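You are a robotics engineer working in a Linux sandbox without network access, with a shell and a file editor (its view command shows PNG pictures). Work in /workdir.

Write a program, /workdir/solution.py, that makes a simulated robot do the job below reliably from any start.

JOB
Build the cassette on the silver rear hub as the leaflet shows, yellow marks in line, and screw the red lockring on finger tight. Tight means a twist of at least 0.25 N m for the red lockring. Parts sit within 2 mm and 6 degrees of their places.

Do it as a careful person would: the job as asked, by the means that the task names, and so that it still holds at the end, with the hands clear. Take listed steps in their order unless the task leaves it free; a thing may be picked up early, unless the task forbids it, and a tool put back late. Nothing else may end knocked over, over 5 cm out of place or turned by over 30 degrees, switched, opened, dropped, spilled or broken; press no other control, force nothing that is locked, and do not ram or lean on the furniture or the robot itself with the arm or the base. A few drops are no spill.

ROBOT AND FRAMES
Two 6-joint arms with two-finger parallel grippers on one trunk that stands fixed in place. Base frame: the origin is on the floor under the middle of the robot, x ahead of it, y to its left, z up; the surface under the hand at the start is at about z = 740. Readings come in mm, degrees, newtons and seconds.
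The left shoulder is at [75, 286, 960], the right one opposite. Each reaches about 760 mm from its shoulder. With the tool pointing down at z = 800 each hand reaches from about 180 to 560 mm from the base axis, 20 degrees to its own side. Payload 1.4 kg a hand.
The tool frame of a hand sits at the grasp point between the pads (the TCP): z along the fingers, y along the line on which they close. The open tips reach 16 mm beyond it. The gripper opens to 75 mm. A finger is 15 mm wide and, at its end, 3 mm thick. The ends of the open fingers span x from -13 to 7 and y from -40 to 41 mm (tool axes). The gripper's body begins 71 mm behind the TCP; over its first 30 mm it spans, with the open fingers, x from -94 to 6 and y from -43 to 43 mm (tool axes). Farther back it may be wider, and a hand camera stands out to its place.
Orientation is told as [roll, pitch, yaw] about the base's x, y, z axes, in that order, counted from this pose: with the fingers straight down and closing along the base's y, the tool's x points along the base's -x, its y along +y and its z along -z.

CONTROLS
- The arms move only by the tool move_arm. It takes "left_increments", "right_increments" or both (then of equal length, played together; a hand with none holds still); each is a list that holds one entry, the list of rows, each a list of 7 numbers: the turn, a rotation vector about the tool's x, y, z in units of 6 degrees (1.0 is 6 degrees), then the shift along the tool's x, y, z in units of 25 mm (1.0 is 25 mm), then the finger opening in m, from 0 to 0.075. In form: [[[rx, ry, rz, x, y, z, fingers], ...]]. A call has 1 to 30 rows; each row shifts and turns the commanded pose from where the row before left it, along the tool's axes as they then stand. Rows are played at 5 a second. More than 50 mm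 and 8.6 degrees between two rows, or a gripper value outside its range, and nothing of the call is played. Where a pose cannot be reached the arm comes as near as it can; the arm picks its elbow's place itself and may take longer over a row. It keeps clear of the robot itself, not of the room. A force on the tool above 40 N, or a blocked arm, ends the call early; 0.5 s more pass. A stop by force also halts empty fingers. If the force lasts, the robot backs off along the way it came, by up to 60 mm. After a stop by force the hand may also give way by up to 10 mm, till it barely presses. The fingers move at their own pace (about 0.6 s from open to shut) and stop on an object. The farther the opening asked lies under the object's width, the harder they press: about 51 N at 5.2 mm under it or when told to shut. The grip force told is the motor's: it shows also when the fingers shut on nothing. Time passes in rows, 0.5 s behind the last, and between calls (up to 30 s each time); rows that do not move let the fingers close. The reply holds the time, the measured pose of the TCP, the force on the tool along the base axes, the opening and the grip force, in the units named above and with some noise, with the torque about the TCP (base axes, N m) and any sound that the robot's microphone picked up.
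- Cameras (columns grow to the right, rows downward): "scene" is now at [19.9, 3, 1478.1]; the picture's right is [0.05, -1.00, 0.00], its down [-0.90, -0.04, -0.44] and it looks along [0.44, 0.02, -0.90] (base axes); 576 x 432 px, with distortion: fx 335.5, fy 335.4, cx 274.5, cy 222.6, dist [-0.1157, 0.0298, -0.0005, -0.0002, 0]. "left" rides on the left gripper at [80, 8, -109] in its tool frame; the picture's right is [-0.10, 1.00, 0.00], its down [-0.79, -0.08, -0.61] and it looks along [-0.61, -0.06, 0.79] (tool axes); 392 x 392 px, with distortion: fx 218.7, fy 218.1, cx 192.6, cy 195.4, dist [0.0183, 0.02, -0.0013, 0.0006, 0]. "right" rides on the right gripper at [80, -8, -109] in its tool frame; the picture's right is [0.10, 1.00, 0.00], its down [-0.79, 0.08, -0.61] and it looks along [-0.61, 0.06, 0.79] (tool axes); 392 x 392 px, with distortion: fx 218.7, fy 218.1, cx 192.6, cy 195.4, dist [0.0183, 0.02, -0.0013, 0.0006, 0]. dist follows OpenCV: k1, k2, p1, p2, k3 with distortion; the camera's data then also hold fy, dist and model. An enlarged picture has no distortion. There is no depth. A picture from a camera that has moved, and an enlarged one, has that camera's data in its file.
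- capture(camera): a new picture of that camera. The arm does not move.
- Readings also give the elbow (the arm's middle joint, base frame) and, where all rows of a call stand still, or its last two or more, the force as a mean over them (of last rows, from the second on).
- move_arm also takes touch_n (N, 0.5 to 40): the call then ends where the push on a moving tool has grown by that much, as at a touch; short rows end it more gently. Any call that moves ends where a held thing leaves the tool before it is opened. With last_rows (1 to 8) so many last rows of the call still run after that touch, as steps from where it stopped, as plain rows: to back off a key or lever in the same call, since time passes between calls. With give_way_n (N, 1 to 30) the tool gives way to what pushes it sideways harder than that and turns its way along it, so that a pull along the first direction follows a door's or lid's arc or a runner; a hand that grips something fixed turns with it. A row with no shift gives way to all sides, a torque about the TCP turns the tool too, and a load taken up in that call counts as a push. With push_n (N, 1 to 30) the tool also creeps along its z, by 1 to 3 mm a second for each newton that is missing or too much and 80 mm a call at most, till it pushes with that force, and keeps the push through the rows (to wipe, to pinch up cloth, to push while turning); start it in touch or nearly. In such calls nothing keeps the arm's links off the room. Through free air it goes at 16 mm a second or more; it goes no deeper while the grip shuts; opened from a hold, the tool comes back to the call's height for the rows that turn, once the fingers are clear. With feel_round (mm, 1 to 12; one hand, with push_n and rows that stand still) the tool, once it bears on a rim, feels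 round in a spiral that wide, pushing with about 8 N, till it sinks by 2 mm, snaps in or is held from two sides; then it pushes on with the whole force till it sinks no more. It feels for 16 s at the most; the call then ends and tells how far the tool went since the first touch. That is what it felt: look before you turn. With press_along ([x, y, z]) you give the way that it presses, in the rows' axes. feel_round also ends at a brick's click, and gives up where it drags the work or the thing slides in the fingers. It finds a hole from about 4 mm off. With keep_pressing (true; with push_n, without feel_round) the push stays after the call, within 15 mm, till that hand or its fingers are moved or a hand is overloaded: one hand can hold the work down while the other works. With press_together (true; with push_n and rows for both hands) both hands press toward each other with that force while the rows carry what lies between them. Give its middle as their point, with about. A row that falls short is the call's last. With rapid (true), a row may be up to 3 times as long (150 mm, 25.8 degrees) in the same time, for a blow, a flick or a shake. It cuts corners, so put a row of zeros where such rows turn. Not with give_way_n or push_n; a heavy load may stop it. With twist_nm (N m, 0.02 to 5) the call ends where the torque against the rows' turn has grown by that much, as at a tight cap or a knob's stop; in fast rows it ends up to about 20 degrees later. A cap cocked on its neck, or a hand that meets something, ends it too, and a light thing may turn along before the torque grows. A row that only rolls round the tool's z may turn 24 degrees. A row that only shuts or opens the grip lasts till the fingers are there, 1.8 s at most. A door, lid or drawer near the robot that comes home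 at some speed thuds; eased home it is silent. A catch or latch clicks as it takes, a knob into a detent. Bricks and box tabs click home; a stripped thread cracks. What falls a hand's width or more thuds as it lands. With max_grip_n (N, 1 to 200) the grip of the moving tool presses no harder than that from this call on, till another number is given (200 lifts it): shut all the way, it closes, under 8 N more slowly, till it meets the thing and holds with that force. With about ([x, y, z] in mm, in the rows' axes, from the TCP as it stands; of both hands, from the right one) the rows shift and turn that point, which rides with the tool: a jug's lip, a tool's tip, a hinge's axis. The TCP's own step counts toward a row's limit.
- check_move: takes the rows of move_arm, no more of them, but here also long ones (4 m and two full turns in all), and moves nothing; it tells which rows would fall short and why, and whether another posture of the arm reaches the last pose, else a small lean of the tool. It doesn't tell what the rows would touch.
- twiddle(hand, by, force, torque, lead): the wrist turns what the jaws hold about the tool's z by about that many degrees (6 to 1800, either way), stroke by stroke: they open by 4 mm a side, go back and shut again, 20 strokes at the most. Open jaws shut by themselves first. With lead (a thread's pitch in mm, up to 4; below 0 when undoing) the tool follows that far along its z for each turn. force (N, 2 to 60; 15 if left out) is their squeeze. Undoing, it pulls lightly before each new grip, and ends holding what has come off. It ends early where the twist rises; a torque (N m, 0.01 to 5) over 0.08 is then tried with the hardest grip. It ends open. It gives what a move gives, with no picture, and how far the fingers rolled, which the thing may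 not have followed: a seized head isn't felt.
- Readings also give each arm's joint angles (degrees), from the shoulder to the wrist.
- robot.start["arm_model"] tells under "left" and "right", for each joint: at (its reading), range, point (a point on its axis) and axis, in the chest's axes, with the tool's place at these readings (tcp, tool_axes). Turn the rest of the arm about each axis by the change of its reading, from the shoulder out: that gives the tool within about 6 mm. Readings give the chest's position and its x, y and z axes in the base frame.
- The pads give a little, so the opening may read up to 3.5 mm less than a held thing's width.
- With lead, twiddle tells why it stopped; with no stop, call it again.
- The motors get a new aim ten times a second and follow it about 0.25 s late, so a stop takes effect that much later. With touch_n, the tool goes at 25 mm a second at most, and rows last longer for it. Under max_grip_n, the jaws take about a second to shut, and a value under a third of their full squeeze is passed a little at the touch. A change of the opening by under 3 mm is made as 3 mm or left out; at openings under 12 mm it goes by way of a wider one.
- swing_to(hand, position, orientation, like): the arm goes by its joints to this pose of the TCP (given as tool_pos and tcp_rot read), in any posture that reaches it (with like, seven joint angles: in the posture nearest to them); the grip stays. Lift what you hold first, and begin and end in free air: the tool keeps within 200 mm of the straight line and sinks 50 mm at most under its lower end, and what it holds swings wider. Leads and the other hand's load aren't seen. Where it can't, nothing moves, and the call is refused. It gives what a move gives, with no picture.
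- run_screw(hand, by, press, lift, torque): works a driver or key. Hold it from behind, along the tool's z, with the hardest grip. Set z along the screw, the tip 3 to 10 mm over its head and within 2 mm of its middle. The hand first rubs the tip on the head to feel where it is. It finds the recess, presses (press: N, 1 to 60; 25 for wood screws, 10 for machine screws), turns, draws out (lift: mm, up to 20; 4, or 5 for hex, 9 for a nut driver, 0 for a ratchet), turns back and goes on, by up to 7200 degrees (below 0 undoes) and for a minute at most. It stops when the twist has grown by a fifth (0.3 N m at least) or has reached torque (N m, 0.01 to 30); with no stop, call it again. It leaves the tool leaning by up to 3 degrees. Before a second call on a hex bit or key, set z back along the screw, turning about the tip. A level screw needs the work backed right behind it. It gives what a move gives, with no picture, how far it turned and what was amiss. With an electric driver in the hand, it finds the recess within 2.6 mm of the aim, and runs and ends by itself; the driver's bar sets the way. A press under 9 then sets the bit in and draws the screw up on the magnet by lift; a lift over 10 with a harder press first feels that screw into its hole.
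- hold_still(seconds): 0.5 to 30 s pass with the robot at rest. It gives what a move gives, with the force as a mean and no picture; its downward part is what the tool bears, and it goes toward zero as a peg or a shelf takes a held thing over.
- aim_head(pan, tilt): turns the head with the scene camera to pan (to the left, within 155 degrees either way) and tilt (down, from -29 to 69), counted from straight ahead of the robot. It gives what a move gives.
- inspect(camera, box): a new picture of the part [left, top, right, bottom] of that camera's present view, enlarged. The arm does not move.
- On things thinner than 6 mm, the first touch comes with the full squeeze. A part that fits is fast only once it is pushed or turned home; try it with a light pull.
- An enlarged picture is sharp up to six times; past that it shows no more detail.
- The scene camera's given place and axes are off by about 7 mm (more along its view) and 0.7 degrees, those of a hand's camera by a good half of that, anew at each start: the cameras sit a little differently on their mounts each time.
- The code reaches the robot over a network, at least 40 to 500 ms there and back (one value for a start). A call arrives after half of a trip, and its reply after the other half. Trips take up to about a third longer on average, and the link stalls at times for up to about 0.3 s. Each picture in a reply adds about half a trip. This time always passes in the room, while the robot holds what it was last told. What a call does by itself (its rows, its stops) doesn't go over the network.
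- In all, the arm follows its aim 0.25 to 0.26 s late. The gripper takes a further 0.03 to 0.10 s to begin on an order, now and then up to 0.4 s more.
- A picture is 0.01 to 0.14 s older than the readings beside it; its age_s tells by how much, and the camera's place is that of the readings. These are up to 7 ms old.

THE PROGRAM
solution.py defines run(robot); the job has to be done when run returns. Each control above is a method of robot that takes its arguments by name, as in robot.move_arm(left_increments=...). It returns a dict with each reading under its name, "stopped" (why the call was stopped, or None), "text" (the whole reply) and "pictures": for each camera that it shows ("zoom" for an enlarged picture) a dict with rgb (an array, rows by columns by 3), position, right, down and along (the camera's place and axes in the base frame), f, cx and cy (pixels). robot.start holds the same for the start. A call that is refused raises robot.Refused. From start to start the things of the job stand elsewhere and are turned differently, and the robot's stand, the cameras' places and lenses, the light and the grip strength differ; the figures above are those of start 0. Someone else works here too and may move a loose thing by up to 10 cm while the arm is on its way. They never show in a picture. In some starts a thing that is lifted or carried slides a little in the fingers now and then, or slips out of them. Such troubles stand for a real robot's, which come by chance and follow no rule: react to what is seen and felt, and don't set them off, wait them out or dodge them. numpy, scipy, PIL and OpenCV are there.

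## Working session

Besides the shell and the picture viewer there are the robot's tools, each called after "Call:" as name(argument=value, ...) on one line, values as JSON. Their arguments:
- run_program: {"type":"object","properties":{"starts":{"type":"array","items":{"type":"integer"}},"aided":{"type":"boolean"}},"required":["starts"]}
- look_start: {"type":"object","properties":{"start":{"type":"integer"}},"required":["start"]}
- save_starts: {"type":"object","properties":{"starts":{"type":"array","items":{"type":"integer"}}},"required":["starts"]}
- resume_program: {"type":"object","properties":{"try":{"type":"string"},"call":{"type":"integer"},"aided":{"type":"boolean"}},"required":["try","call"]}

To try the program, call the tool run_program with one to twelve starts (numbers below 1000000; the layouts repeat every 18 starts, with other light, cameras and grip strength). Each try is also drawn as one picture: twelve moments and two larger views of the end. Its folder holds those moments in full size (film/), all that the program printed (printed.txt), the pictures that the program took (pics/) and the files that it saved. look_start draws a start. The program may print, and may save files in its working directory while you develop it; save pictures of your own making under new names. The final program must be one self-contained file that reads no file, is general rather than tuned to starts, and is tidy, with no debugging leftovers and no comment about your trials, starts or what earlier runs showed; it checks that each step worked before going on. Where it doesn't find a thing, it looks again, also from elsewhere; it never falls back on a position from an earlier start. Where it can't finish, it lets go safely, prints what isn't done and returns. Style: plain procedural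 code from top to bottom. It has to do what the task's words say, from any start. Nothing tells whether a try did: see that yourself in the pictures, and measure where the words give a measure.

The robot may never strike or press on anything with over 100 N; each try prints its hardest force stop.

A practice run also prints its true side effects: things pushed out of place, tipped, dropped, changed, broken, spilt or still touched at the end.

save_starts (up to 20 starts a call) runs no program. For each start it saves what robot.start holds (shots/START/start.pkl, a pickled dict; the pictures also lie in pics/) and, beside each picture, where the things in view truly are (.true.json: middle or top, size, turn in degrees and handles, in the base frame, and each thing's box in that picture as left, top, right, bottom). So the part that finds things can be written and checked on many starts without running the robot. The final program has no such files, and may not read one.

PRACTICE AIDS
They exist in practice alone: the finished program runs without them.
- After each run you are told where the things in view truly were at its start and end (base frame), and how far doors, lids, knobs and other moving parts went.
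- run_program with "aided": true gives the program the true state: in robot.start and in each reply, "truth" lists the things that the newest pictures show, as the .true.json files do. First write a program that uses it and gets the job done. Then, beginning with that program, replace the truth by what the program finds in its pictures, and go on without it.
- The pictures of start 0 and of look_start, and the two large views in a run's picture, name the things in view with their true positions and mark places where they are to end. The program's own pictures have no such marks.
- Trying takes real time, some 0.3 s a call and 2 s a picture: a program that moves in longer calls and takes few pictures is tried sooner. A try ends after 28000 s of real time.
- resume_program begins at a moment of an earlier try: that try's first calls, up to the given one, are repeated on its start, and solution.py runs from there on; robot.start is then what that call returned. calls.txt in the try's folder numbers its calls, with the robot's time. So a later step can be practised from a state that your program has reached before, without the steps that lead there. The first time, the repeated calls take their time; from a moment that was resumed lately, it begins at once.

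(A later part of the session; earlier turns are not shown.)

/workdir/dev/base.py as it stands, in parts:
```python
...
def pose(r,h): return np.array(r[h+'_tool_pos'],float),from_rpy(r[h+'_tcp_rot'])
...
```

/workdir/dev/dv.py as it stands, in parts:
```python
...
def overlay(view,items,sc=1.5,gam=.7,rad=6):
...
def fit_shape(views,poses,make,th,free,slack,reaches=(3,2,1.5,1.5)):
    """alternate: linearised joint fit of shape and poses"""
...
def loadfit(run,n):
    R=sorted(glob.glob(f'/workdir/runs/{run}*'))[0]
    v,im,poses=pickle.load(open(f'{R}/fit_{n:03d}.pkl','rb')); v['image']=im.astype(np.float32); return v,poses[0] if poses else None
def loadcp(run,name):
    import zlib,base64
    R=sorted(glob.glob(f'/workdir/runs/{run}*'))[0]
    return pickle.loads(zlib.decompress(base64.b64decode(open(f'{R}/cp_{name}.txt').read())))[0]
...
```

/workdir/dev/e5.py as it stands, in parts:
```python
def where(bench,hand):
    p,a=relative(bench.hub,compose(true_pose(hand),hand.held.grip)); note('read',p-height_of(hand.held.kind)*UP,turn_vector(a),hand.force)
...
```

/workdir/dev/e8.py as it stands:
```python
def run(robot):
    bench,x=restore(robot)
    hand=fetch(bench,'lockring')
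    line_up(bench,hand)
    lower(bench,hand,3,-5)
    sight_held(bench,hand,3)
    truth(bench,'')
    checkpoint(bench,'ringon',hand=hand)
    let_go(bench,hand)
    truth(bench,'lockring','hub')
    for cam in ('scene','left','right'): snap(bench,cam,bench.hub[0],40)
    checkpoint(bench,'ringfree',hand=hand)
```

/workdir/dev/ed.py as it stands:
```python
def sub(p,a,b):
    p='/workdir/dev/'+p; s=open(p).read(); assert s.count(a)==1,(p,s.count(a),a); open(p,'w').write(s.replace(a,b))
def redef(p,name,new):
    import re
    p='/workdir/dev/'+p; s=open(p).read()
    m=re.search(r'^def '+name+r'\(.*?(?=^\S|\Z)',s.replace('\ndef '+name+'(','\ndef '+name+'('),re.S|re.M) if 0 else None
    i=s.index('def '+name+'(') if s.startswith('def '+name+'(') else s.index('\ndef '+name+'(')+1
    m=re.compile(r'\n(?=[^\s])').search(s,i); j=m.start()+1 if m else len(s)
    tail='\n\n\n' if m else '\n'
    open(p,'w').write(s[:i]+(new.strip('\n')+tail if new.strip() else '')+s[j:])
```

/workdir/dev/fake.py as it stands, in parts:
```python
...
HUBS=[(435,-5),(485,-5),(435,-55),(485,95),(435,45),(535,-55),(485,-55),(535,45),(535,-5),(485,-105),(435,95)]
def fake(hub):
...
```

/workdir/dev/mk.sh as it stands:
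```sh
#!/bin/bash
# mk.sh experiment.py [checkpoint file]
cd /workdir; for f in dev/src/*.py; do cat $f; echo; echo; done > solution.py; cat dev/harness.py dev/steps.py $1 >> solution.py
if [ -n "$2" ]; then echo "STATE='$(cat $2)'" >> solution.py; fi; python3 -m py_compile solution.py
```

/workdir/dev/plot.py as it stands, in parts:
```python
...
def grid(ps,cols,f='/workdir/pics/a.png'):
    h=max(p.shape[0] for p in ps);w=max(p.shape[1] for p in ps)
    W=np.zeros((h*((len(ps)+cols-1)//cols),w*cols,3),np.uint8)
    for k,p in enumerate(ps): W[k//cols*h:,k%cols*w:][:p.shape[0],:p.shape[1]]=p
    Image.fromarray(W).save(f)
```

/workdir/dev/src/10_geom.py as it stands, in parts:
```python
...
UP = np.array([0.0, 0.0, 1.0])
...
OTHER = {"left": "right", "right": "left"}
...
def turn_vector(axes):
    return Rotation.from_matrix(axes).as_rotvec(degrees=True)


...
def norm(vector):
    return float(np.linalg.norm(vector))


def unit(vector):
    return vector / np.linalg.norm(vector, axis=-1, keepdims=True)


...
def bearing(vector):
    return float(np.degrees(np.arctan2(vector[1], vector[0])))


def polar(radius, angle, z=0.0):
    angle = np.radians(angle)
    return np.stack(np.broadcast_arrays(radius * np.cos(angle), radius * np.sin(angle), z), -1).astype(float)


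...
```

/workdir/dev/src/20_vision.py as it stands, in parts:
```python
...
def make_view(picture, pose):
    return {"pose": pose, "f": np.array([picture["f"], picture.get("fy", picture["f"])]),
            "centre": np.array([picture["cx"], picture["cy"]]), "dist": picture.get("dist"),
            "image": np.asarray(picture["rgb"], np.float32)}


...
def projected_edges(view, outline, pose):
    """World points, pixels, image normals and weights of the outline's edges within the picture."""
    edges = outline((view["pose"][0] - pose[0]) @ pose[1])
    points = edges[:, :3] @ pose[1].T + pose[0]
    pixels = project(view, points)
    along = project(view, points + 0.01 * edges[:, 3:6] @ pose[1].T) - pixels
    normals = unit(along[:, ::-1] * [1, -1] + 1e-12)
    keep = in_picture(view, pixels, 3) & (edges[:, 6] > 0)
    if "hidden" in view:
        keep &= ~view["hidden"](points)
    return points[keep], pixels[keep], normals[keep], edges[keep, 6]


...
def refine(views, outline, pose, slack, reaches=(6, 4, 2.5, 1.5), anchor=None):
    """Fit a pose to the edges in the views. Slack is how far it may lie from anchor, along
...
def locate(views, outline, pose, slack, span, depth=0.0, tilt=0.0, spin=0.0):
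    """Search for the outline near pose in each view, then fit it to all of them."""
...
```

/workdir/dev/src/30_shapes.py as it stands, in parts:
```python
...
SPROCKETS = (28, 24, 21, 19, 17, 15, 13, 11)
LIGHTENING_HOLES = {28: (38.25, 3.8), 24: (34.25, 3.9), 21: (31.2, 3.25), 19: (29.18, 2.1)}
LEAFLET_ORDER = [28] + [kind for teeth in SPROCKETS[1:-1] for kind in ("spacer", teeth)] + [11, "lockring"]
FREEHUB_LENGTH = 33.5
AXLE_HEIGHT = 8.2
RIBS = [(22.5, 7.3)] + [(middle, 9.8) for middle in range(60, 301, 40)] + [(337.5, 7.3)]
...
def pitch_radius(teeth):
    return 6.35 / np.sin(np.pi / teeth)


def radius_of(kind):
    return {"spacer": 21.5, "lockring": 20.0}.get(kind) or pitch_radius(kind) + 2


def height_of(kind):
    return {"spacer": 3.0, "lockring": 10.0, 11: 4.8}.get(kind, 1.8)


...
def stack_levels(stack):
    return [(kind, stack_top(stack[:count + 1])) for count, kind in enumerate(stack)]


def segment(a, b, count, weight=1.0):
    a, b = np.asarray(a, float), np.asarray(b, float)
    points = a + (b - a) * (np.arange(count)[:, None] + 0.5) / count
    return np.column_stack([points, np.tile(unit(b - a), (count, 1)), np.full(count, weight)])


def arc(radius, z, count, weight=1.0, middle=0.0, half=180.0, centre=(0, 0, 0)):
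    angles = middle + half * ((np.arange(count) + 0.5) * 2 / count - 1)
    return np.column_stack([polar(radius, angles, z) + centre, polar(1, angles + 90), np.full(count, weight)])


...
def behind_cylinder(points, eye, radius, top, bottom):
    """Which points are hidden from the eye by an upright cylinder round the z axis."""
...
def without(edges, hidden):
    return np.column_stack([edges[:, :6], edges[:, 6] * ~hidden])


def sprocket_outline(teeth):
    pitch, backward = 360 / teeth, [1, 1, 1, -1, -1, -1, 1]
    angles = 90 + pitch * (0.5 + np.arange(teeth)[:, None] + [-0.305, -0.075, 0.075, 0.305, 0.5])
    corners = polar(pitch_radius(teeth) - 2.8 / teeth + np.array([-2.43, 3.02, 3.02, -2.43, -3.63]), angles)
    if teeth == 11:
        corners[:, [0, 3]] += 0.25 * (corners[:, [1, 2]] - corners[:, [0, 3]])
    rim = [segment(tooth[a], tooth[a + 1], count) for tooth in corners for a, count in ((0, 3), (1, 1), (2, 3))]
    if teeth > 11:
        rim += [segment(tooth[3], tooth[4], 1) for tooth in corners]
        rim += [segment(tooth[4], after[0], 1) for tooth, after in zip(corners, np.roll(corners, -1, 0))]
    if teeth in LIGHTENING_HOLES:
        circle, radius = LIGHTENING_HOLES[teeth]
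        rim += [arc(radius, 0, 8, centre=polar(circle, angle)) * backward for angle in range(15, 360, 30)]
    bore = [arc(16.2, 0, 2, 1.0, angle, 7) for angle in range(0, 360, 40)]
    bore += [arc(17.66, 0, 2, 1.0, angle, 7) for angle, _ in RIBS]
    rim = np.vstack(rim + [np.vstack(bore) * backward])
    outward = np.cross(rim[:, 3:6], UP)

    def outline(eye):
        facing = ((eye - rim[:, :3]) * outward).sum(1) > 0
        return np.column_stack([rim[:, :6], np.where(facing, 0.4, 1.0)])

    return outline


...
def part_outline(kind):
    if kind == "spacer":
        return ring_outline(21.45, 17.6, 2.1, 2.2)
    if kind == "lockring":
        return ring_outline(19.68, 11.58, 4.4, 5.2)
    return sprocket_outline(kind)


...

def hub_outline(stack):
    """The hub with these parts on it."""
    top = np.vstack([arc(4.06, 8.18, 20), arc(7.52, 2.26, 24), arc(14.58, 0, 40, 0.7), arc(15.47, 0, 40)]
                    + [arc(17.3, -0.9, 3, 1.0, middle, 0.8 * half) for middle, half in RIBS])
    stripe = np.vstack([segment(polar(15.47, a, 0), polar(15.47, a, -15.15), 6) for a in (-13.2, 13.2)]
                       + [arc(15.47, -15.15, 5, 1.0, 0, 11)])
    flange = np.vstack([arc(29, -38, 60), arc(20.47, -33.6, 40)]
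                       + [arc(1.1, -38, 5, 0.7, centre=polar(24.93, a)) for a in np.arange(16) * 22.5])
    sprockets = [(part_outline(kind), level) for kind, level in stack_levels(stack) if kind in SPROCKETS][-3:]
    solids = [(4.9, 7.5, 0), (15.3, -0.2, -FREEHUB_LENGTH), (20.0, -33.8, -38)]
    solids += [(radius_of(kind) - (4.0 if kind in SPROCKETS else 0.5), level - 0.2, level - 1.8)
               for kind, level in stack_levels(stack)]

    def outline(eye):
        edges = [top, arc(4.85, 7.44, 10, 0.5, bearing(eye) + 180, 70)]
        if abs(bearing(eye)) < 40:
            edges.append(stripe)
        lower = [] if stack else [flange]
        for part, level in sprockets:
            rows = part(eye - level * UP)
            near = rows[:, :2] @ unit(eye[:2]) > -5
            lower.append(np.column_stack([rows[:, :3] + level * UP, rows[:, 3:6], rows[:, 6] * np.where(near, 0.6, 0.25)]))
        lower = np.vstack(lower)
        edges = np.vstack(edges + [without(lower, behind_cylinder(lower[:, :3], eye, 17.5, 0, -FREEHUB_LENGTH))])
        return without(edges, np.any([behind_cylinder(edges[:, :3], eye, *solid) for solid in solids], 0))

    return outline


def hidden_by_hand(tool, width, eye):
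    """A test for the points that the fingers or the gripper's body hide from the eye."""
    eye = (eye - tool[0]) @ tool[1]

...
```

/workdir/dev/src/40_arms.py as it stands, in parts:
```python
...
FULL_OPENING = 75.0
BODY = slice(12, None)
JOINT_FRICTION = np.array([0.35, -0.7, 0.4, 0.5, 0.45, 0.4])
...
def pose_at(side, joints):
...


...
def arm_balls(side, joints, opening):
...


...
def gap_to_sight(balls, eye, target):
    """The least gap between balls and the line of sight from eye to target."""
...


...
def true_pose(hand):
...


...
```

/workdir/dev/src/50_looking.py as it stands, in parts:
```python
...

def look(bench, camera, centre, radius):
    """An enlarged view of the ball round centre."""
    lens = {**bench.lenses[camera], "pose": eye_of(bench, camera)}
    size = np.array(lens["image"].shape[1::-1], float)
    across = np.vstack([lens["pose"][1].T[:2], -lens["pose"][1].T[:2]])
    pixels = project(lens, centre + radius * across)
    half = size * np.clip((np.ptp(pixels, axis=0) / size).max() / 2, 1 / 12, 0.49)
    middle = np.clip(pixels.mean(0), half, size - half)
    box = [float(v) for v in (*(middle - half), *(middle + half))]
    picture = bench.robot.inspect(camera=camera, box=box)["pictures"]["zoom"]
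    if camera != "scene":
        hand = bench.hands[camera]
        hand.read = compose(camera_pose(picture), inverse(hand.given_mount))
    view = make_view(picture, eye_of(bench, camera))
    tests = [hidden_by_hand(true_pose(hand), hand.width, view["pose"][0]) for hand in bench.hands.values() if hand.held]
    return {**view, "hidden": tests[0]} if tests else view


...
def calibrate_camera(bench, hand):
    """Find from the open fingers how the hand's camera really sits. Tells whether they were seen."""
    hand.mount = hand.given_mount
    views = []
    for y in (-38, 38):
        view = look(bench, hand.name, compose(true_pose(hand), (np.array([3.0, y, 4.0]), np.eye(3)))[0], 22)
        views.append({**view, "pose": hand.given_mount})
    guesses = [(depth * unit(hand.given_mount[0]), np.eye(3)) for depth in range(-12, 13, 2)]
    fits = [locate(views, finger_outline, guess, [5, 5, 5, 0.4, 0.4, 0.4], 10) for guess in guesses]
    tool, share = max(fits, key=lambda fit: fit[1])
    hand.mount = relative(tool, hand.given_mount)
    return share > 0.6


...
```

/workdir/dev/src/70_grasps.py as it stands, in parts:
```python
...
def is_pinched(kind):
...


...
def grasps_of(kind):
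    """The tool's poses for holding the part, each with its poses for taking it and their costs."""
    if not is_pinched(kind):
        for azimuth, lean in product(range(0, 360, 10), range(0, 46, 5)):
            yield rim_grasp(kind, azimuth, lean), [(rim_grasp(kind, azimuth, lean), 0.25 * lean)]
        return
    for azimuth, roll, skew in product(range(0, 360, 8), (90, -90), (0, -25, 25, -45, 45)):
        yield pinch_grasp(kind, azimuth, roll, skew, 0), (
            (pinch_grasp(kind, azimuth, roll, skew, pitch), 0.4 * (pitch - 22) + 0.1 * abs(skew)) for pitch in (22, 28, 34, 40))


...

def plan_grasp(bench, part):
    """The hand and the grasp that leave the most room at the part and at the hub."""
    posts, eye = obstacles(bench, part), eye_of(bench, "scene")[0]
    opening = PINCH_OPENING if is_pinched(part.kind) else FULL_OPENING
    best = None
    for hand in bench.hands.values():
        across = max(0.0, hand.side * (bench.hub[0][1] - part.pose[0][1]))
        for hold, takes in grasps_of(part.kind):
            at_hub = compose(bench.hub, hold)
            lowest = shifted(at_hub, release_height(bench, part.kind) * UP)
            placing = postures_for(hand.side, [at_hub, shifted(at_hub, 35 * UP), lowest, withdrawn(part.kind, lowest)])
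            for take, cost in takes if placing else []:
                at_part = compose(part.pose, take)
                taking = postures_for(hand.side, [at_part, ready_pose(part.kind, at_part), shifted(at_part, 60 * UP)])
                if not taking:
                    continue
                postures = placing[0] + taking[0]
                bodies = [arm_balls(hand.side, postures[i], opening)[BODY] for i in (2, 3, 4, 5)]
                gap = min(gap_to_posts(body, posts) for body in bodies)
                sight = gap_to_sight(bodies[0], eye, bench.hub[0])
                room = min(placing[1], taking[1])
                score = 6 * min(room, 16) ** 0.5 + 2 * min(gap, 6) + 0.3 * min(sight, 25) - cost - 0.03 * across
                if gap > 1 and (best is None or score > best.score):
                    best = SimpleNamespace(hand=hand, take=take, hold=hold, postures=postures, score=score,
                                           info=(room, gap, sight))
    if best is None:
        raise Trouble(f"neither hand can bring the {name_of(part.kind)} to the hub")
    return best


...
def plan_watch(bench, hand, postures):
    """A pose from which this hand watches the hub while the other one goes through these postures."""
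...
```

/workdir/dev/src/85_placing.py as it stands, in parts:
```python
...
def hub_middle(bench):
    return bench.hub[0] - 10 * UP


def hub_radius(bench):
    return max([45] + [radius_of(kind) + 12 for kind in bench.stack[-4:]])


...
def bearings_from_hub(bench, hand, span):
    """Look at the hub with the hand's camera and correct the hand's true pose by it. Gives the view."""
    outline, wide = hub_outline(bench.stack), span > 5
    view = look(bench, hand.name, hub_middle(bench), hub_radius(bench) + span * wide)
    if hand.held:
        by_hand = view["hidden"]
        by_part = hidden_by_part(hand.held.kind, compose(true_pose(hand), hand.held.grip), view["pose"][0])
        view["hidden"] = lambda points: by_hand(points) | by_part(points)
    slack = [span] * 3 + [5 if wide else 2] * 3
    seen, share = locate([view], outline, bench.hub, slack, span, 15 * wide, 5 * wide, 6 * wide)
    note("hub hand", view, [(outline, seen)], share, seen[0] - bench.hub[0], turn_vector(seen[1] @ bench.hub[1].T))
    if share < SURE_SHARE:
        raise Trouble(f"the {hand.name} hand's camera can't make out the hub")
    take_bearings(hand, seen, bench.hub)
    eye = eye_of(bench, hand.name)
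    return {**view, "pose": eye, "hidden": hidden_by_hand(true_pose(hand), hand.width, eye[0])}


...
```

View /workdir/pics/a.png

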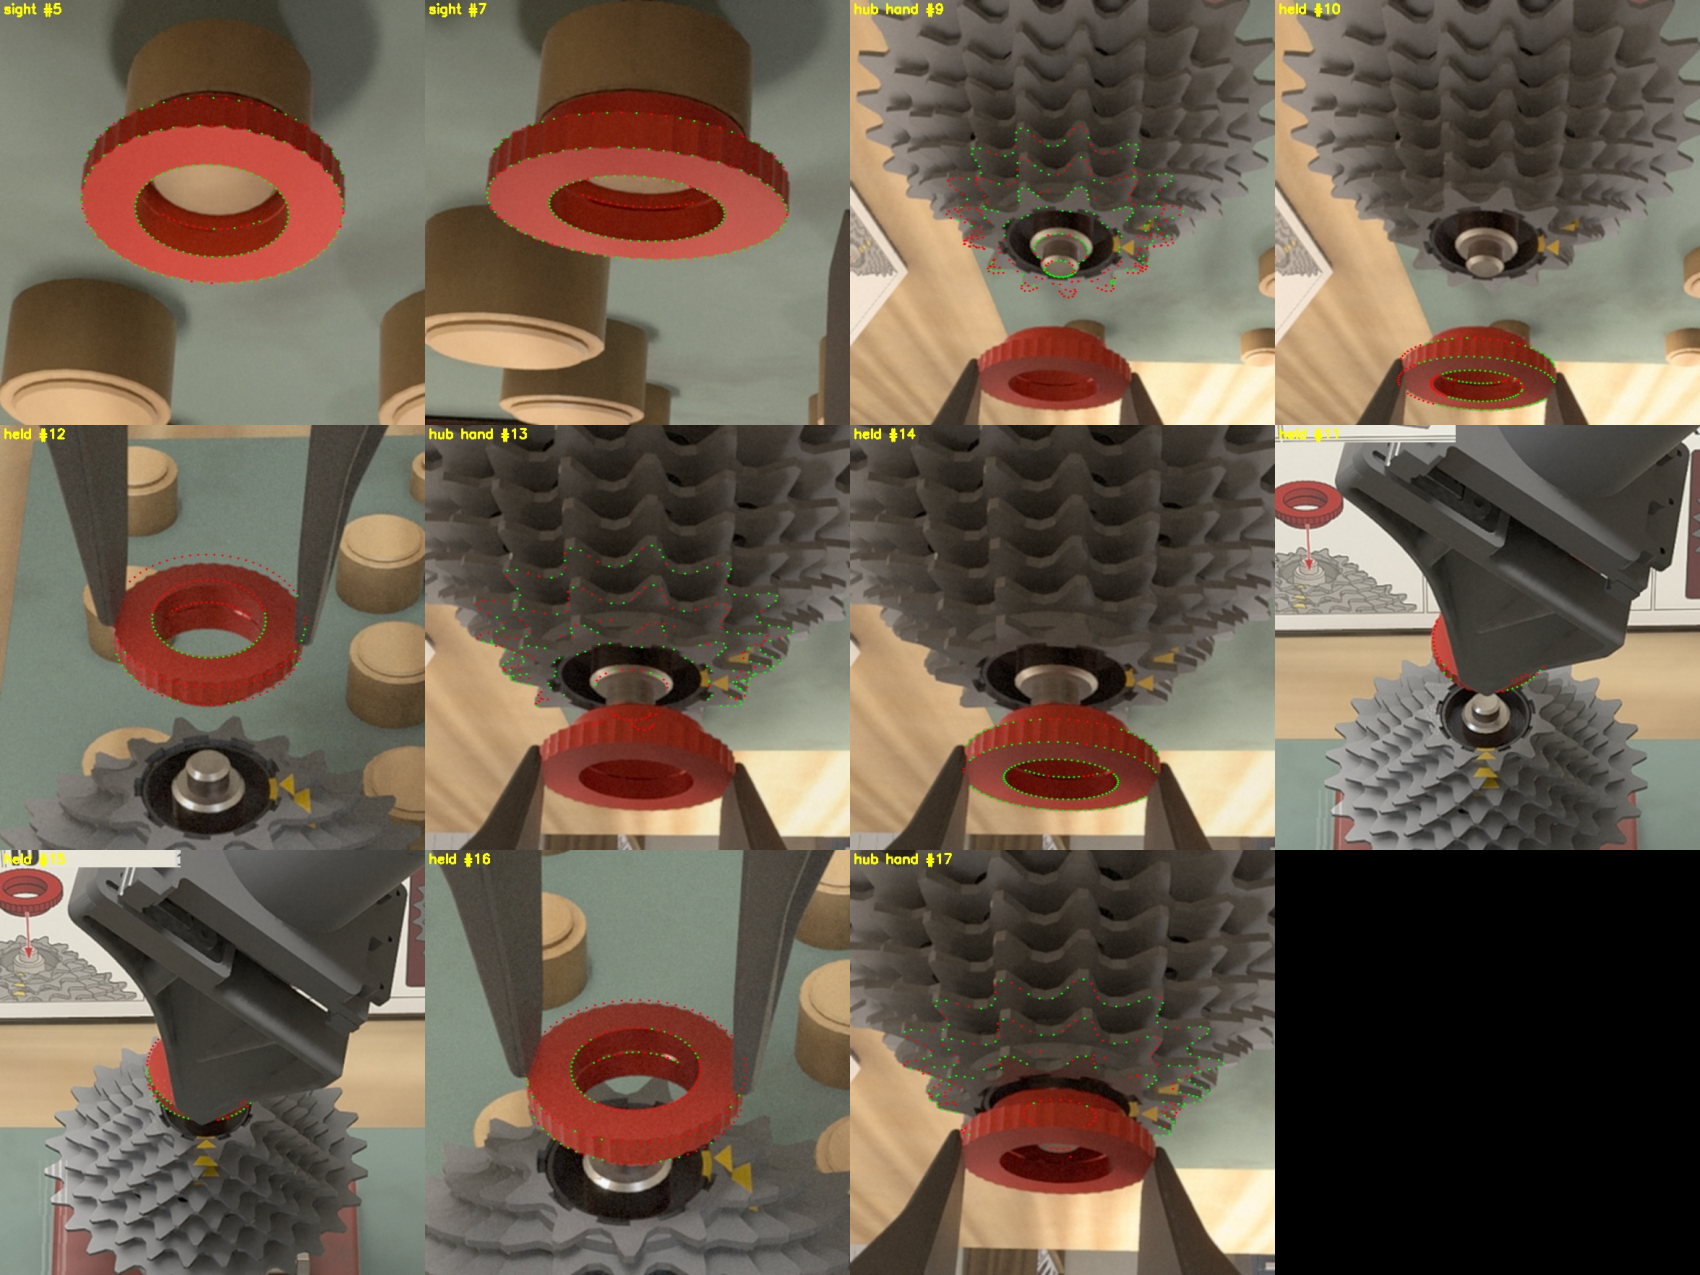

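```bash
cd /workdir; cat > /tmp/t.py <<'EOF'
exec(open('dev/dv.py').read())
b=loadcp('019','done14')
SP={k:sprocket_outline(k) for k in SPROCKETS}
top=hub_outline([])
def make(th):
    def outline(eye):
        E=[top(eye)[:150]]
        for k in SPROCKETS:
            z=th[f'z{k}']; r=SP[k](eye-z*UP); r=r[np.hypot(r[:,0],r[:,1])>pitch_radius(k)-5]
            f=SP[k](eye-np.round(z0[k])*UP); f=f[np.hypot(f[:,0],f[:,1])>pitch_radius(k)-5]; facing=f[:,6]<.5
            near=r[:,:2]@unit(eye[:2])>-5
            E.append(np.c_[r[:,:3]+z*UP,r[:,3:6],np.where(facing,.6,1)*near])
            E.append(np.c_[r[:,:3]+(z-th['t'])*UP,r[:,3:6],facing*1.*near])
        E=np.vstack(E)
        sol=[(radius_of(k)-4,z0[k]-.6,z0[k]-1.2) for k in SPROCKETS]
        return without(E,np.any([behind_cylinder(E[:,:3],eye,*s) for s in sol],0))
    return outline
z0={k:-31.7+4.75*i for i,k in enumerate(SPROCKETS)}
th={f'z{k}':z for k,z in z0.items()}; th['t']=1.8
vs,ps=zip(*[loadfit('020',n) for n in (1,2,3,9,13)])
ps=[b.hub]*5
for k in range(3): th,ps=fit_shape(vs,ps,make,th,list(th),[10,10,10,5,5,5],(4,3,2,1.5,1.5))
print([turn_vector(p[1]@b.hub[1].T) for p in ps],[p[0]-b.hub[0] for p in ps])
print([round(refine([v],make(th),p,[3]*6)[1],2) for v,p in zip(vs,ps)])
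ims=[overlay(v,[(make(th),p)],sc=588/v['image'].shape[0],rad=5) for v,p in list(zip(vs,ps))]
ims[0]=ims[0][:,100:688]
grid(ims,3)
EOF
python3 /tmp/t.py
```

```text
{'z28': -31.64, 'z24': -26.8, 'z21': -22.02, 'z19': -17.46, 'z17': -12.99, 'z15': -8.28, 'z13': -3.75, 'z11': 1.14, 't': 1.79} share 0.74
{'z28': -31.63, 'z24': -26.8, 'z21': -22.02, 'z19': -17.46, 'z17': -12.98, 'z15': -8.28, 'z13': -3.75, 'z11': 1.14, 't': 1.79} share 0.74
{'z28': -31.63, 'z24': -26.8, 'z21': -22.02, 'z19': -17.46, 'z17': -12.99, 'z15': -8.28, 'z13': -3.75, 'z11': 1.14, 't': 1.79} share 0.74
[array([-0.04, -0.36, -0.3 ]), array([-0.57, -0.08, -0.54]), array([0.9 , 0.09, 0.13]), array([-0.4 , -0.03, -0.39]), array([-1.9 ,  0.05, -0.41])] [array([ 1.75,  0.01, -2.03]), array([-0.06, -0.44, -0.51]), array([-0.13, -0.31, -0.44]), array([-0.52,  0.59,  0.52]), array([ 0.69,  0.62, -0.44])]
[0.51, 0.61, 0.63, 0.64, 0.61]
```

View /workdir/pics/a.png

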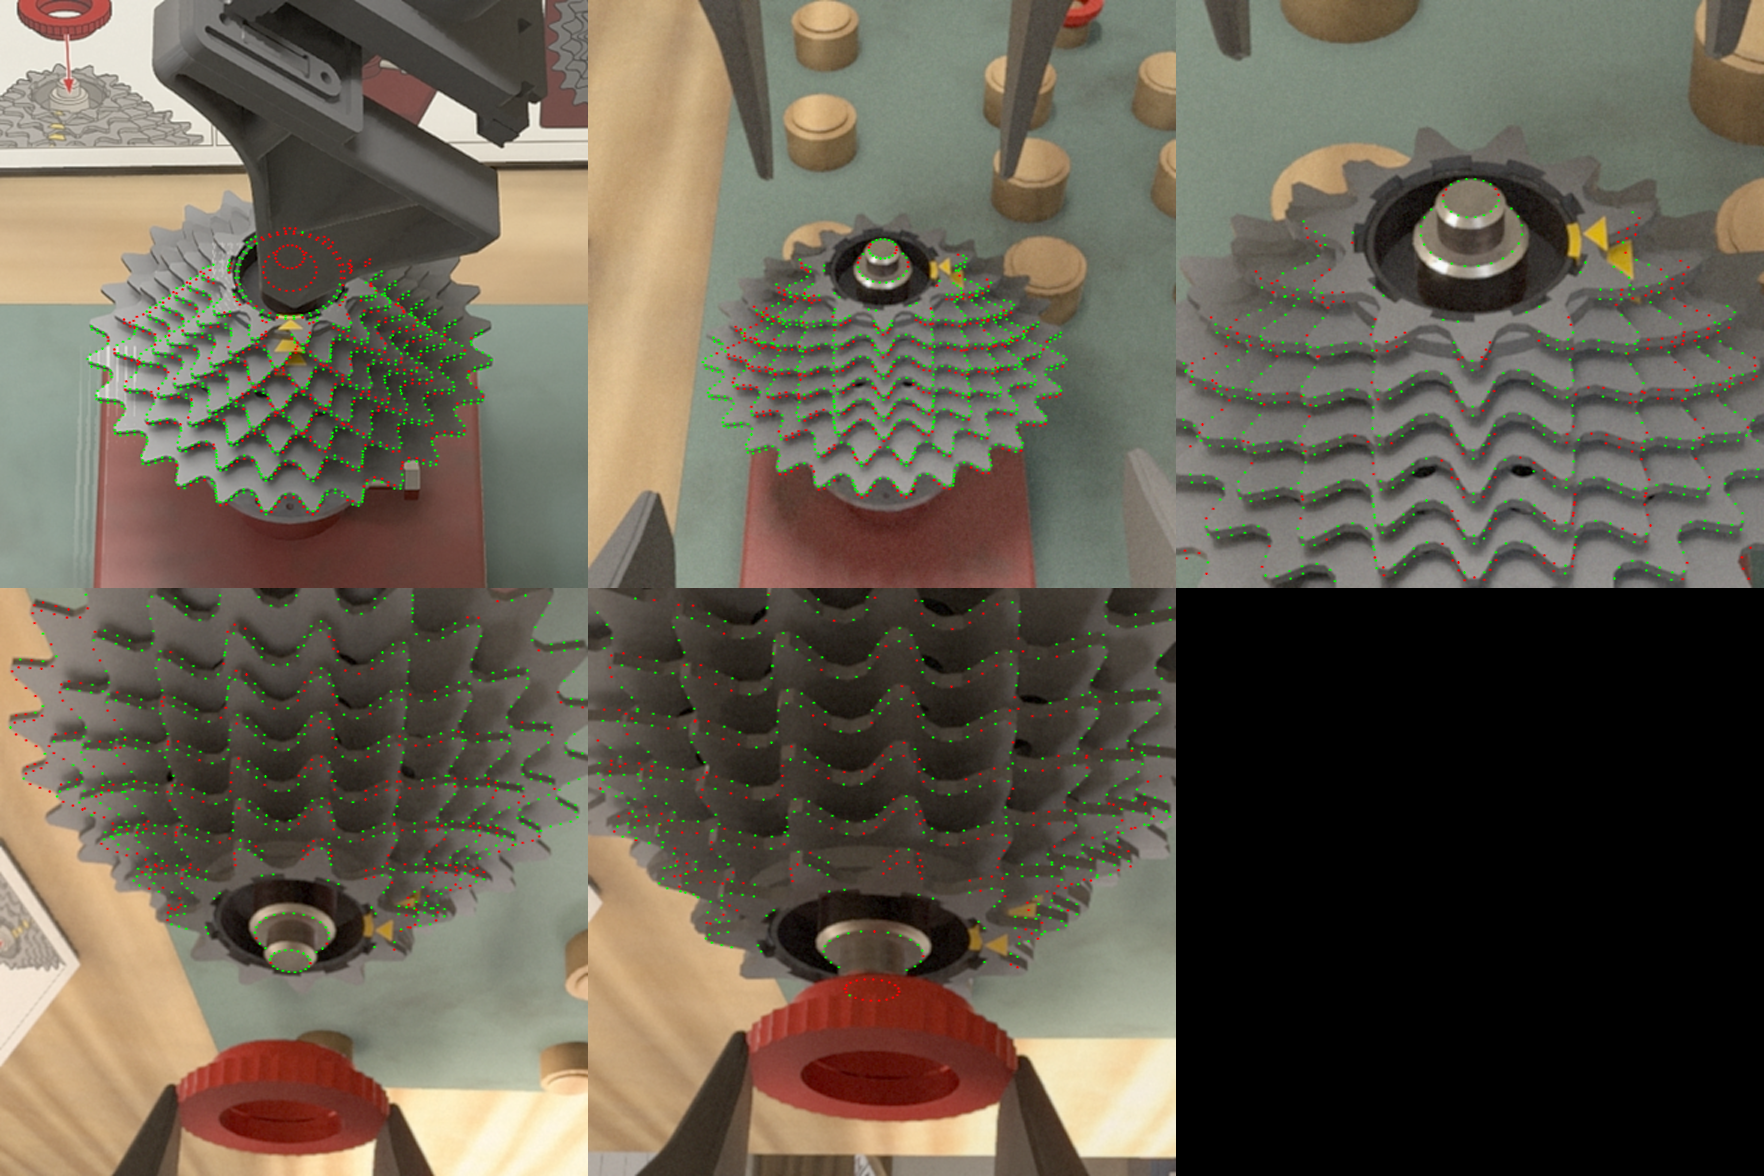

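```bash
cd /workdir; python3 - <<'EOF'
exec(open('/workdir/dev/ed.py').read())
sub('src/30_shapes.py','''    if teeth in LIGHTENING_HOLES:
        circle''','''    count = sum(len(rows) for rows in rim)
    if teeth in LIGHTENING_HOLES:
        circle''')
sub('src/30_shapes.py','''        return np.column_stack([rim[:, :6], np.where(facing, 0.4, 1.0)])
''','''        under = rim[:count][facing[:count]] - [0, 0, 1.8, 0, 0, 0, 0.4]
        return np.vstack([np.column_stack([rim[:, :6], np.where(facing, 0.5, 1.0)]), under])
''')
sub('src/30_shapes.py','def sprocket_outline(','@cache\ndef sprocket_outline(')
sub('src/30_shapes.py','{"spacer": 3.0, "lockring": 10.0','{"spacer": 2.85, "lockring": 10.0')
sub('src/30_shapes.py','FREEHUB_LENGTH = 33.5','FREEHUB_LENGTH = 33.35')
redef('src/30_shapes.py','hub_outline','''
def hub_outline(stack):
    """The hub with these parts on it."""
    top = np.vstack([arc(4.06, 8.18, 20), arc(7.52, 2.26, 24), arc(14.58, 0, 40, 0.7), arc(15.47, 0, 40)]
                    + [arc(17.3, -0.9, 3, 1.0, middle, 0.8 * half) for middle, half in RIBS])
    stripe = np.vstack([segment(polar(15.47, a, 0), polar(15.47, a, -15.15), 6) for a in (-13.2, 13.2)]
                       + [arc(15.47, -15.15, 5, 1.0, 0, 11)])
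    flange = np.vstack([arc(29, -38, 60), arc(20.47, -33.6, 40)]
                       + [arc(1.1, -38, 5, 0.7, centre=polar(24.93, a)) for a in np.arange(16) * 22.5])
    sprockets = [(kind, level) for kind, level in stack_levels(stack) if kind in SPROCKETS]
    solids = [(4.9, 7.5, 0), (15.3, -0.2, -FREEHUB_LENGTH), (20.0, -33.8, -38)]
    solids += [(radius_of(kind) - 4, level - 0.4, level - 1.4) for kind, level in sprockets]
    solids += [(21.0, level - 0.2, level - 2.6) for kind, level in stack_levels(stack)[-2:] if kind == "spacer"]

    def outline(eye):
        edges = [top, arc(4.85, 7.44, 10, 0.5, bearing(eye) + 180, 70)]
        if abs(bearing(eye)) < 40:
            edges.append(stripe)
        lower = [] if stack else [flange]
        for kind, level in sprockets:
            rows = sprocket_outline(kind)(eye - level * UP) + [0, 0, level, 0, 0, 0, 0]
            near = rows[:, :2] @ unit(eye[:2]) > -5
            rows[:, 6] *= np.where(near, 0.7, 0.3)
            lower.append(rows if kind == sprockets[-1][0] else rows[near & (np.hypot(*rows[:, :2].T) > radius_of(kind) - 7)][::2])
        lower = np.vstack(lower)
        edges = np.vstack(edges + [lower[~behind_cylinder(lower[:, :3], eye, 17.5, 0, -FREEHUB_LENGTH)]])
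        for solid in solids:
            edges = edges[~behind_cylinder(edges[:, :3], eye, *solid)]
        return edges

    return outline
''')
sub('src/85_placing.py','''def hub_radius(bench):
    return max([45] + [radius_of(kind) + 12 for kind in bench.stack[-4:]])''','''def hub_radius(bench):
    return 62 if bench.stack else 45''')
sub('src/85_placing.py','bench.hub[0] - 10 * UP','bench.hub[0] - 14 * UP')
sub('src/50_looking.py','''    tests = [hidden_by_hand(true_pose(hand), hand.width, view["pose"][0]) for hand in bench.hands.values() if hand.held]
    return {**view, "hidden": tests[0]} if tests else view
''','''    return {**view, "hidden": hidden_by_hands(bench, view["pose"][0])}
''')
sub('src/50_looking.py','def look(','''def hidden_by_hands(bench, eye):
    left, right = (hidden_by_hand(true_pose(hand), hand.width, eye) for hand in bench.hands.values())
    return lambda points: left(points) | right(points)


def look(''')
sub('src/50_looking.py','''views.append({**view, "pose": hand.given_mount})''','''views.append({**view, "pose": hand.given_mount, "hidden": None})''')
sub('src/20_vision.py','if "hidden" in view:','if view["hidden"]:')
sub('src/20_vision.py','"image": np.asarray(picture["rgb"], np.float32)}','"image": np.asarray(picture["rgb"], np.float32), "hidden": None}')
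sub('src/85_placing.py','hidden_by_hand(true_pose(hand), hand.width, eye[0])','hidden_by_hands(bench, eye[0])')
sub('dv.py',"v['image']=im.astype(np.float32);","v['image']=im.astype(np.float32); v['hidden']=None;")
EOF
cat > /tmp/t.py <<'EOF'
exec(open('dev/dv.py').read())
b=loadcp('019','done14'); O=hub_outline(b.stack)
for n in (1,2,3,9,13,17):
    v,p=loadfit('020',n); t=time.time(); q,s=locate([v],O,b.hub,[15]*3+[5]*3,15,15,5,6); print(n,round(s,2),q[0]-b.hub[0],turn_vector(q[1]@b.hub[1].T),round(time.time()-t,1))
for run,ns,kinds in (('019',range(5,12),[19]*7),('017',range(34,48),[21]*14),('019',(244,245,246,247,257,258,259),[11]*7)):
  for n,k in zip(ns,kinds):
    v,p=loadfit(run,n); q,s=refine([v],part_outline(k),p,[3]*6); print(run,n,round(s,2),q[0]-p[0],turn_vector(q[1]@p[1].T))
EOF
python3 /tmp/t.py
```

```text
1 0.59 [ 1.35  0.01 -1.41] [ 0.34 -0.14 -0.01] 0.9
2 0.73 [ 0.01 -0.28 -0.35] [-0.27 -0.15 -0.33] 1.3
3 0.69 [-0.1  -0.6  -0.66] [0.74 0.06 0.22] 1.5
9 0.64 [-0.53  0.69  0.46] [-0.37  0.04 -0.26] 2.0
13 0.55 [ 0.7   0.81 -0.56] [-2.03  0.04 -0.34] 2.3
17 0.51 [-0.33 -0.17  0.89] [-0.21 -0.12 -0.26] 2.4
019 5 0.93 [ 0.01 -0.02 -0.01] [-0.02 -0.   -0.01]
019 6 0.86 [ 0.01 -0.03 -0.01] [-0.01 -0.01 -0.03]
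019 7 0.85 [-0.01  0.02  0.  ] [-0.01 -0.01 -0.  ]
019 8 0.86 [-0.    0.02 -0.  ] [-0.01 -0.01 -0.02]
019 9 0.87 [ 0.01 -0.03 -0.01] [-0.01 -0.01 -0.02]
019 10 0.89 [ 0.   -0.03 -0.01] [-0.   -0.01 -0.02]
019 11 0.86 [ 0. -0. -0.] [-0.   -0.02  0.  ]
017 34 0.85 [ 0.13 -0.09 -0.05] [-0.03  0.    0.  ]
017 35 0.89 [ 0.07 -0.05 -0.03] [-0.03 -0.   -0.01]
017 36 0.86 [ 0.02 -0.02 -0.02] [-0.02 -0.02 -0.01]
017 37 0.82 [-0.01  0.02 -0.01] [-0.01 -0.02  0.  ]
017 38 0.83 [ 0.03 -0.03 -0.02] [-0.01 -0.02 -0.01]
017 39 0.81 [ 0.16 -0.12 -0.05] [-0.01 -0.03 -0.01]
017 40 0.89 [ 1.55 -0.12 -1.98] [-0.14  0.06 -0.19]
017 41 0.88 [ 0.05  0.52 -0.32] [0.04 0.01 0.04]
017 42 0.86 [ 1.73 -0.04 -2.09] [-0.01  0.27 -0.14]
017 43 0.89 [-0.02  0.12 -0.09] [ 0.01 -0.04  0.01]
017 44 0.83 [ 1.62 -0.07 -1.98] [-0.04  0.27 -0.17]
017 45 0.89 [-0.02  0.19 -0.15] [ 0.01 -0.03  0.02]
017 46 0.78 [ 1.11 -0.06 -1.41] [ 0.03  0.27 -0.12]
017 47 0.8 [-0.04  0.34 -0.32] [ 0.02 -0.07  0.02]
019 244 0.25 [-0.21  0.38 -0.61] [-1.86 -0.46 -0.34]
019 245 0.82 [ 0.35 -0.24  0.1 ] [-0.22 -0.   -0.04]
019 246 0.32 [ 0.24 -0.45 -0.  ] [-0.22  0.35 -0.14]
019 247 0.91 [-0.11 -1.1  -1.  ] [-0.26  0.19 -0.08]
019 257 0.73 [ 0.42  0.25 -0.09] [-0.16 -0.1  -0.53]
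019 258 0.34 [ 0.2  -0.41  0.14] [-0.15  0.3  -0.11]
019 259 0.81 [-0.09 -0.87 -0.82] [ 0.09  0.23 -0.22]
```

```bash
cd /workdir; python3 - <<'EOF'
exec(open('/workdir/dev/ed.py').read())
sub('src/70_grasps.py','''                sight = gap_to_sight(bodies[0], eye, bench.hub[0])
''','''                sight = share_in_sight(hand.side, part.kind, at_hub, postures[0], bench.hub[0], eye)
''')
sub('src/70_grasps.py','0.3 * min(sight, 25)','10 * sight')
sub('src/70_grasps.py','0.25 * lean','0.3 * lean')
sub('src/70_grasps.py','def plan_grasp(','''def share_in_sight(side, kind, joints, place, eye):
    """How much of a part that is held at place is not hidden from the eye by the arm that holds it."""
    width = 2.0 if is_pinched(kind) else 2 * radius_of(kind)
    rim = place + polar(radius_of(kind) - 2, np.arange(0, 360, 20))
    by_arm = gap_to_sight(arm_balls(side, joints, FULL_OPENING)[ARM], eye, place)
    return (1 - hidden_by_hand(pose_at(side, joints), width, eye)(rim).mean()) * np.clip(0.5 + by_arm / 30, 0, 1)


def plan_grasp(''')
sub('src/70_grasps.py','part.kind, at_hub, postures[0],','part.kind, postures[0],')
sub('src/40_arms.py','BODY = slice(12, None)','BODY, ARM = slice(12, None), slice(42, None)')
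EOF
cat > /tmp/t.py <<'EOF'
exec(open('dev/dv.py').read()); exec(open('dev/fake.py').read())
for hub in HUBS[int(sys.argv[1])::2]:
    b=fake(hub); out=[]; t=time.time()
    for kind in LEAFLET_ORDER:
        part=min((p for p in b.parts if p.kind==kind),key=lambda p:norm(p.pose[0]-b.hub[0]))
        try:
            g=plan_grasp(b,part); z=(b.hub[1]@g.hold[1])[:,2]
            s=f'{str(kind)[:2]}{g.hand.name[0]} {bearing(z):.0f}/{np.degrees(np.arccos(-(g.take[1])[2,2])):.0f} r{g.info[0]:.0f} g{g.info[1]:.0f} s{g.info[2]:.1f}'
            try: w=plan_watch(b,b.hands[OTHER[g.hand.name]],g.postures); s+=f' w{w[2][2]:.0f}'
            except Trouble: s+=' NOWATCH'
        except Trouble: s=f'{kind} NONE'
        if kind!='spacer' or len(b.stack) in(1,11): out.append(s)
        b.parts=[p for p in b.parts if p is not part]; b.posts.append((*part.pose[0][:2],b.floor+25,21.5)); b.stack.append(kind)
    print(hub,round(time.time()-t),' | '.join(out),flush=True)
EOF
cp /tmp/t.py dev/plans.py; (python3 dev/plans.py 0 > /tmp/p0 &  python3 dev/plans.py 1 > /tmp/p1; wait); cat /tmp/p0 /tmp/p1; dev/mk.sh dev/e8.py runs/019_start1/cp_done14.txt
```

```text
(435, -5) 6 28l -84/62 r9 g16 s0.9 w55 | spr 30/15 r14 g22 s0.6 w48 | 24l 12/62 r4 g6 s0.9 w95 | 21l 12/68 r4 g8 s0.9 w86 | 19l -84/68 r6 g8 s0.9 w55 | 17r 30/15 r14 g26 s0.6 w48 | 15l -30/20 r21 g53 s0.5 w52 | spr 30/20 r20 g57 s0.6 w52 | 13r 30/20 r23 g36 s0.5 w53 | 11r 30/20 r23 g35 s0.6 w53 | lor 30/20 r21 g65 s0.6 w36
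(435, -55) 6 28l -84/68 r10 g8 s0.9 w56 | spr 20/10 r17 g14 s0.7 w46 | 24l 4/50 r10 g10 s0.9 w89 | 21l 4/68 r10 g8 s0.9 w55 | 19l -92/68 r10 g8 s0.9 w56 | 17r 20/10 r17 g17 s0.6 w46 | 15r 20/10 r17 g32 s0.7 w46 | spr 20/10 r16 g59 s0.7 w46 | 13r 20/10 r16 g21 s0.7 w46 | 11r 20/10 r15 g22 s0.8 w47 | lor 20/10 r14 g68 s0.7 w47
(435, 45) 6 28l 12/62 r5 g8 s0.9 w86 | spl -20/10 r15 g36 s0.8 NOWATCH | 24l 12/62 r4 g8 s0.9 w86 | 21l -84/68 r4 g8 s0.9 w52 | 19l -84/68 r4 g8 s0.9 w52 | 17r 30/25 r20 g38 s0.5 w38 | 15l -20/10 r14 g39 s0.7 w46 | spr 30/25 r16 g56 s0.5 w38 | 13r 30/25 r19 g44 s0.5 w39 | 11r 30/25 r18 g45 s0.5 w39 | lor 30/25 r17 g64 s0.5 w39
(485, -55) 5 28l -84/68 r13 g8 s0.9 w56 | spr 20/20 r18 g30 s0.6 w52 | 24l 4/50 r13 g10 s0.9 w57 | 21l -84/68 r14 g8 s0.9 w56 | 19l -84/68 r16 g8 s0.9 w56 | 17r 20/20 r18 g32 s0.6 w52 | 15r 20/20 r18 g49 s0.6 w34 | spr 20/20 r17 g57 s0.6 w52 | 13r 20/20 r17 g37 s0.6 w52 | 11r 20/20 r17 g40 s0.6 w53 | lor 20/20 r15 g65 s0.6 w53
(535, -5) 5 28l -76/62 r13 g16 s0.9 w52 | spr 20/35 r19 g33 s0.4 w44 | 24l 12/62 r16 g6 s0.9 w87 | 21l -76/68 r15 g8 s0.8 w52 | 19l 12/62 r14 g17 s0.9 w82 | 17r 20/35 r19 g26 s0.5 w45 | 15l -30/35 r18 g50 s0.4 w47 | spr 20/35 r18 g54 s0.4 w44 | 13r 20/35 r18 g44 s0.4 w45 | 11r 20/35 r17 g31 s0.4 w45 | lor 20/35 r16 g53 s0.4 w46
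(435, 95) 5 28 NONE | spl -10/5 r13 g36 s0.8 NOWATCH | 24 NONE | 21 NONE | 19r 92/50 r12 g11 s0.8 w42 | 17r 50/30 r16 g42 s0.4 w66 | 15l -10/5 r13 g31 s0.8 w44 | spr 40/30 r14 g55 s0.4 w64 | 13r 50/30 r14 g53 s0.4 w67 | 11r 50/30 r14 g47 s0.4 w67 | lor 30/35 r17 g53 s0.3 w66
(485, -5) 5 28l -76/68 r11 g8 s0.9 w52 | spr 30/25 r17 g34 s0.5 w38 | 24l 12/62 r10 g6 s0.9 w87 | 21l -84/68 r10 g8 s0.9 w52 | 19l -84/68 r10 g8 s0.9 w52 | 17r 30/25 r17 g38 s0.5 w38 | 15l -30/25 r14 g52 s0.5 w38 | spr 30/25 r16 g56 s0.5 w38 | 13r 30/25 r16 g44 s0.5 w39 | 11r 30/25 r15 g45 s0.5 w39 | lor 30/25 r14 g64 s0.5 w39
(485, 95) 5 28l 20/50 r8 g10 s0.9 w49 | spl -10/15 r16 g35 s0.7 NOWATCH | 24l 20/62 r4 g8 s0.9 w49 | 21l -76/68 r5 g8 s0.8 w41 | 19r 84/50 r17 g11 s0.9 w104 | 17r 40/40 r21 g12 s0.3 w73 | 15l -10/15 r16 g50 s0.6 w47 | spr 30/40 r15 g41 s0.2 w68 | 13r 30/40 r19 g39 s0.3 w69 | 11r 30/40 r18 g19 s0.3 w69 | lor 30/40 r18 g40 s0.2 w70
(535, -55) 5 28l -76/68 r15 g8 s0.9 w56 | spr 20/30 r20 g34 s0.5 w57 | 24l 12/62 r13 g6 s0.9 w72 | 21l -76/68 r17 g8 s0.8 w56 | 19l 12/68 r14 g8 s0.9 w69 | 17r 20/30 r20 g38 s0.4 w58 | 15r 20/30 r20 g51 s0.4 w58 | spr 20/30 r19 g55 s0.5 w57 | 13r 20/30 r19 g54 s0.4 w58 | 11r 20/30 r18 g42 s0.5 w58 | lor 20/30 r17 g63 s0.5 w59
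(535, 45) 4 28l 20/62 r10 g8 s0.9 w85 | spl -20/30 r18 g34 s0.5 NOWATCH | 24l 20/62 r11 g8 s0.9 w78 | 21l -76/68 r12 g8 s0.8 w74 | 19l 20/62 r9 g17 s0.9 w72 | 17r 30/40 r18 g12 s0.4 w44 | 15l -20/30 r18 g51 s0.5 w41 | spr 30/40 r17 g41 s0.2 w43 | 13r 30/40 r17 g39 s0.3 w44 | 11r 30/40 r16 g19 s0.3 w44 | lor 30/40 r16 g40 s0.2 w45
(485, -105) 6 28l -84/68 r15 g8 s0.9 w44 | spr 10/15 r18 g25 s0.7 w47 | 24l -4/50 r15 g10 s0.9 w97 | 21l -84/68 r17 g8 s0.9 w44 | 19l 4/68 r15 g8 s0.9 w79 | 17r 10/15 r18 g25 s0.6 w47 | 15r 10/15 r18 g40 s0.6 w42 | spr 10/15 r17 g58 s0.7 w47 | 13r 10/15 r17 g31 s0.7 w47 | 11r 10/15 r16 g31 s0.7 w48 | lor 10/15 r15 g66 s0.7 w48
```

Call:
resume_program(try="019_start1", call=627, aided=true)

```text
start 1: the program crashed; ended at 1040 s after 32 calls; force stops 0; side effects: cog lockring is still touched; picture: runs/021_start1/film.png
truly, at the start (base frame, mm): twenty-eight-tooth sprocket middle [500.0, 320.0, 770.0], turned -78.0 degrees; black spacer ring middle [325.0, -130.0, 772.0], turned -90.0 degrees; twenty-four-tooth sprocket middle [505.0, 165.0, 770.0], turned -105.0 degrees; black spacer ring middle [325.0, -205.0, 772.0], turned -90.0 degrees; twenty-one-tooth sprocket middle [340.0, 330.0, 770.0], turned -70.0 degrees; black spacer ring middle [325.0, -280.0, 772.0], turned -90.0 degrees; nineteen-tooth sprocket middle [355.0, 205.0, 770.0], turned -98.0 degrees; black spacer ring middle [410.0, -130.0, 772.0], turned -90.0 degrees; seventeen-tooth sprocket middle [515.0, -145.0, 770.0], turned -76.0 degrees; black spacer ring middle [410.0, -205.0, 772.0], turned -90.0 degrees; fifteen-tooth sprocket middle [340.0, 95.0, 770.0], turned -108.0 degrees; black spacer ring middle [410.0, -280.0, 772.0],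 turned -90.0 degrees; thirteen-tooth sprocket middle [520.0, -340.0, 770.0], turned -81.0 degrees; eleven-tooth sprocket middle [520.0, -248.0, 771.0], turned -102.0 degrees; red lockring middle [375.0, -355.0, 766.0], turned -90.0 degrees; cassette job board middle [425.0, -5.0, 756.0], turned -90.0 degrees
truly, at the end (base frame, mm): twenty-eight-tooth sprocket middle [485.0, -5.0, 848.0], turned -90.0 degrees; twenty-four-tooth sprocket middle [485.0, -4.0, 853.0], turned -90.0 degrees; twenty-one-tooth sprocket middle [485.0, -4.0, 857.0], turned -90.0 degrees; black spacer ring middle [485.0, -5.0, 873.0], turned -89.0 degrees; nineteen-tooth sprocket middle [485.0, -5.0, 862.0], turned -90.0 degrees; seventeen-tooth sprocket middle [485.0, -5.0, 867.0], turned -90.0 degrees; fifteen-tooth sprocket middle [485.0, -5.0, 871.0], turned -90.0 degrees; thirteen-tooth sprocket middle [485.0, -5.0, 876.0], turned -90.0 degrees; eleven-tooth sprocket middle [485.0, -5.0, 879.0], turned -89.0 degrees; red lockring middle [485.0, -5.0, 888.0], turned -89.0 degrees; silver rear hub middle [485.0, -5.0, 819.0], turned -90.0 degrees; cassette job board middle [425.0, -5.0, 756.0], turned -90.0 degrees; cassette leaflet middle [735.0, 24.0, 873.0], turned -89.0 degrees
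Traceback (most recent call last):
  File "solution.py", line 1439, in run
    truth(bench,'')
    ~~~~~^^^^^^^^^^
  File "solution.py", line 1389, in truth
    if any(n in str(t.get('name',t)) for n in names): note('TRUTH',{k:v for k,v in t.items() if k not in('box','size','handles')})
                                                      ~~~~^^^^^^^^^^^^^^^^^^^^^^^^^^^^^^^^^^^^^^^^^^^^^^^^^^^^^^^^^^^^^^^^^^^^^^^^
  File "solution.py", line 1349, in note
    views,items=a[:2]; a=a[2:]; name=tag
    ^^^^^^^^^^^
ValueError: not enough values to unpack (expected 2, got 1)
```

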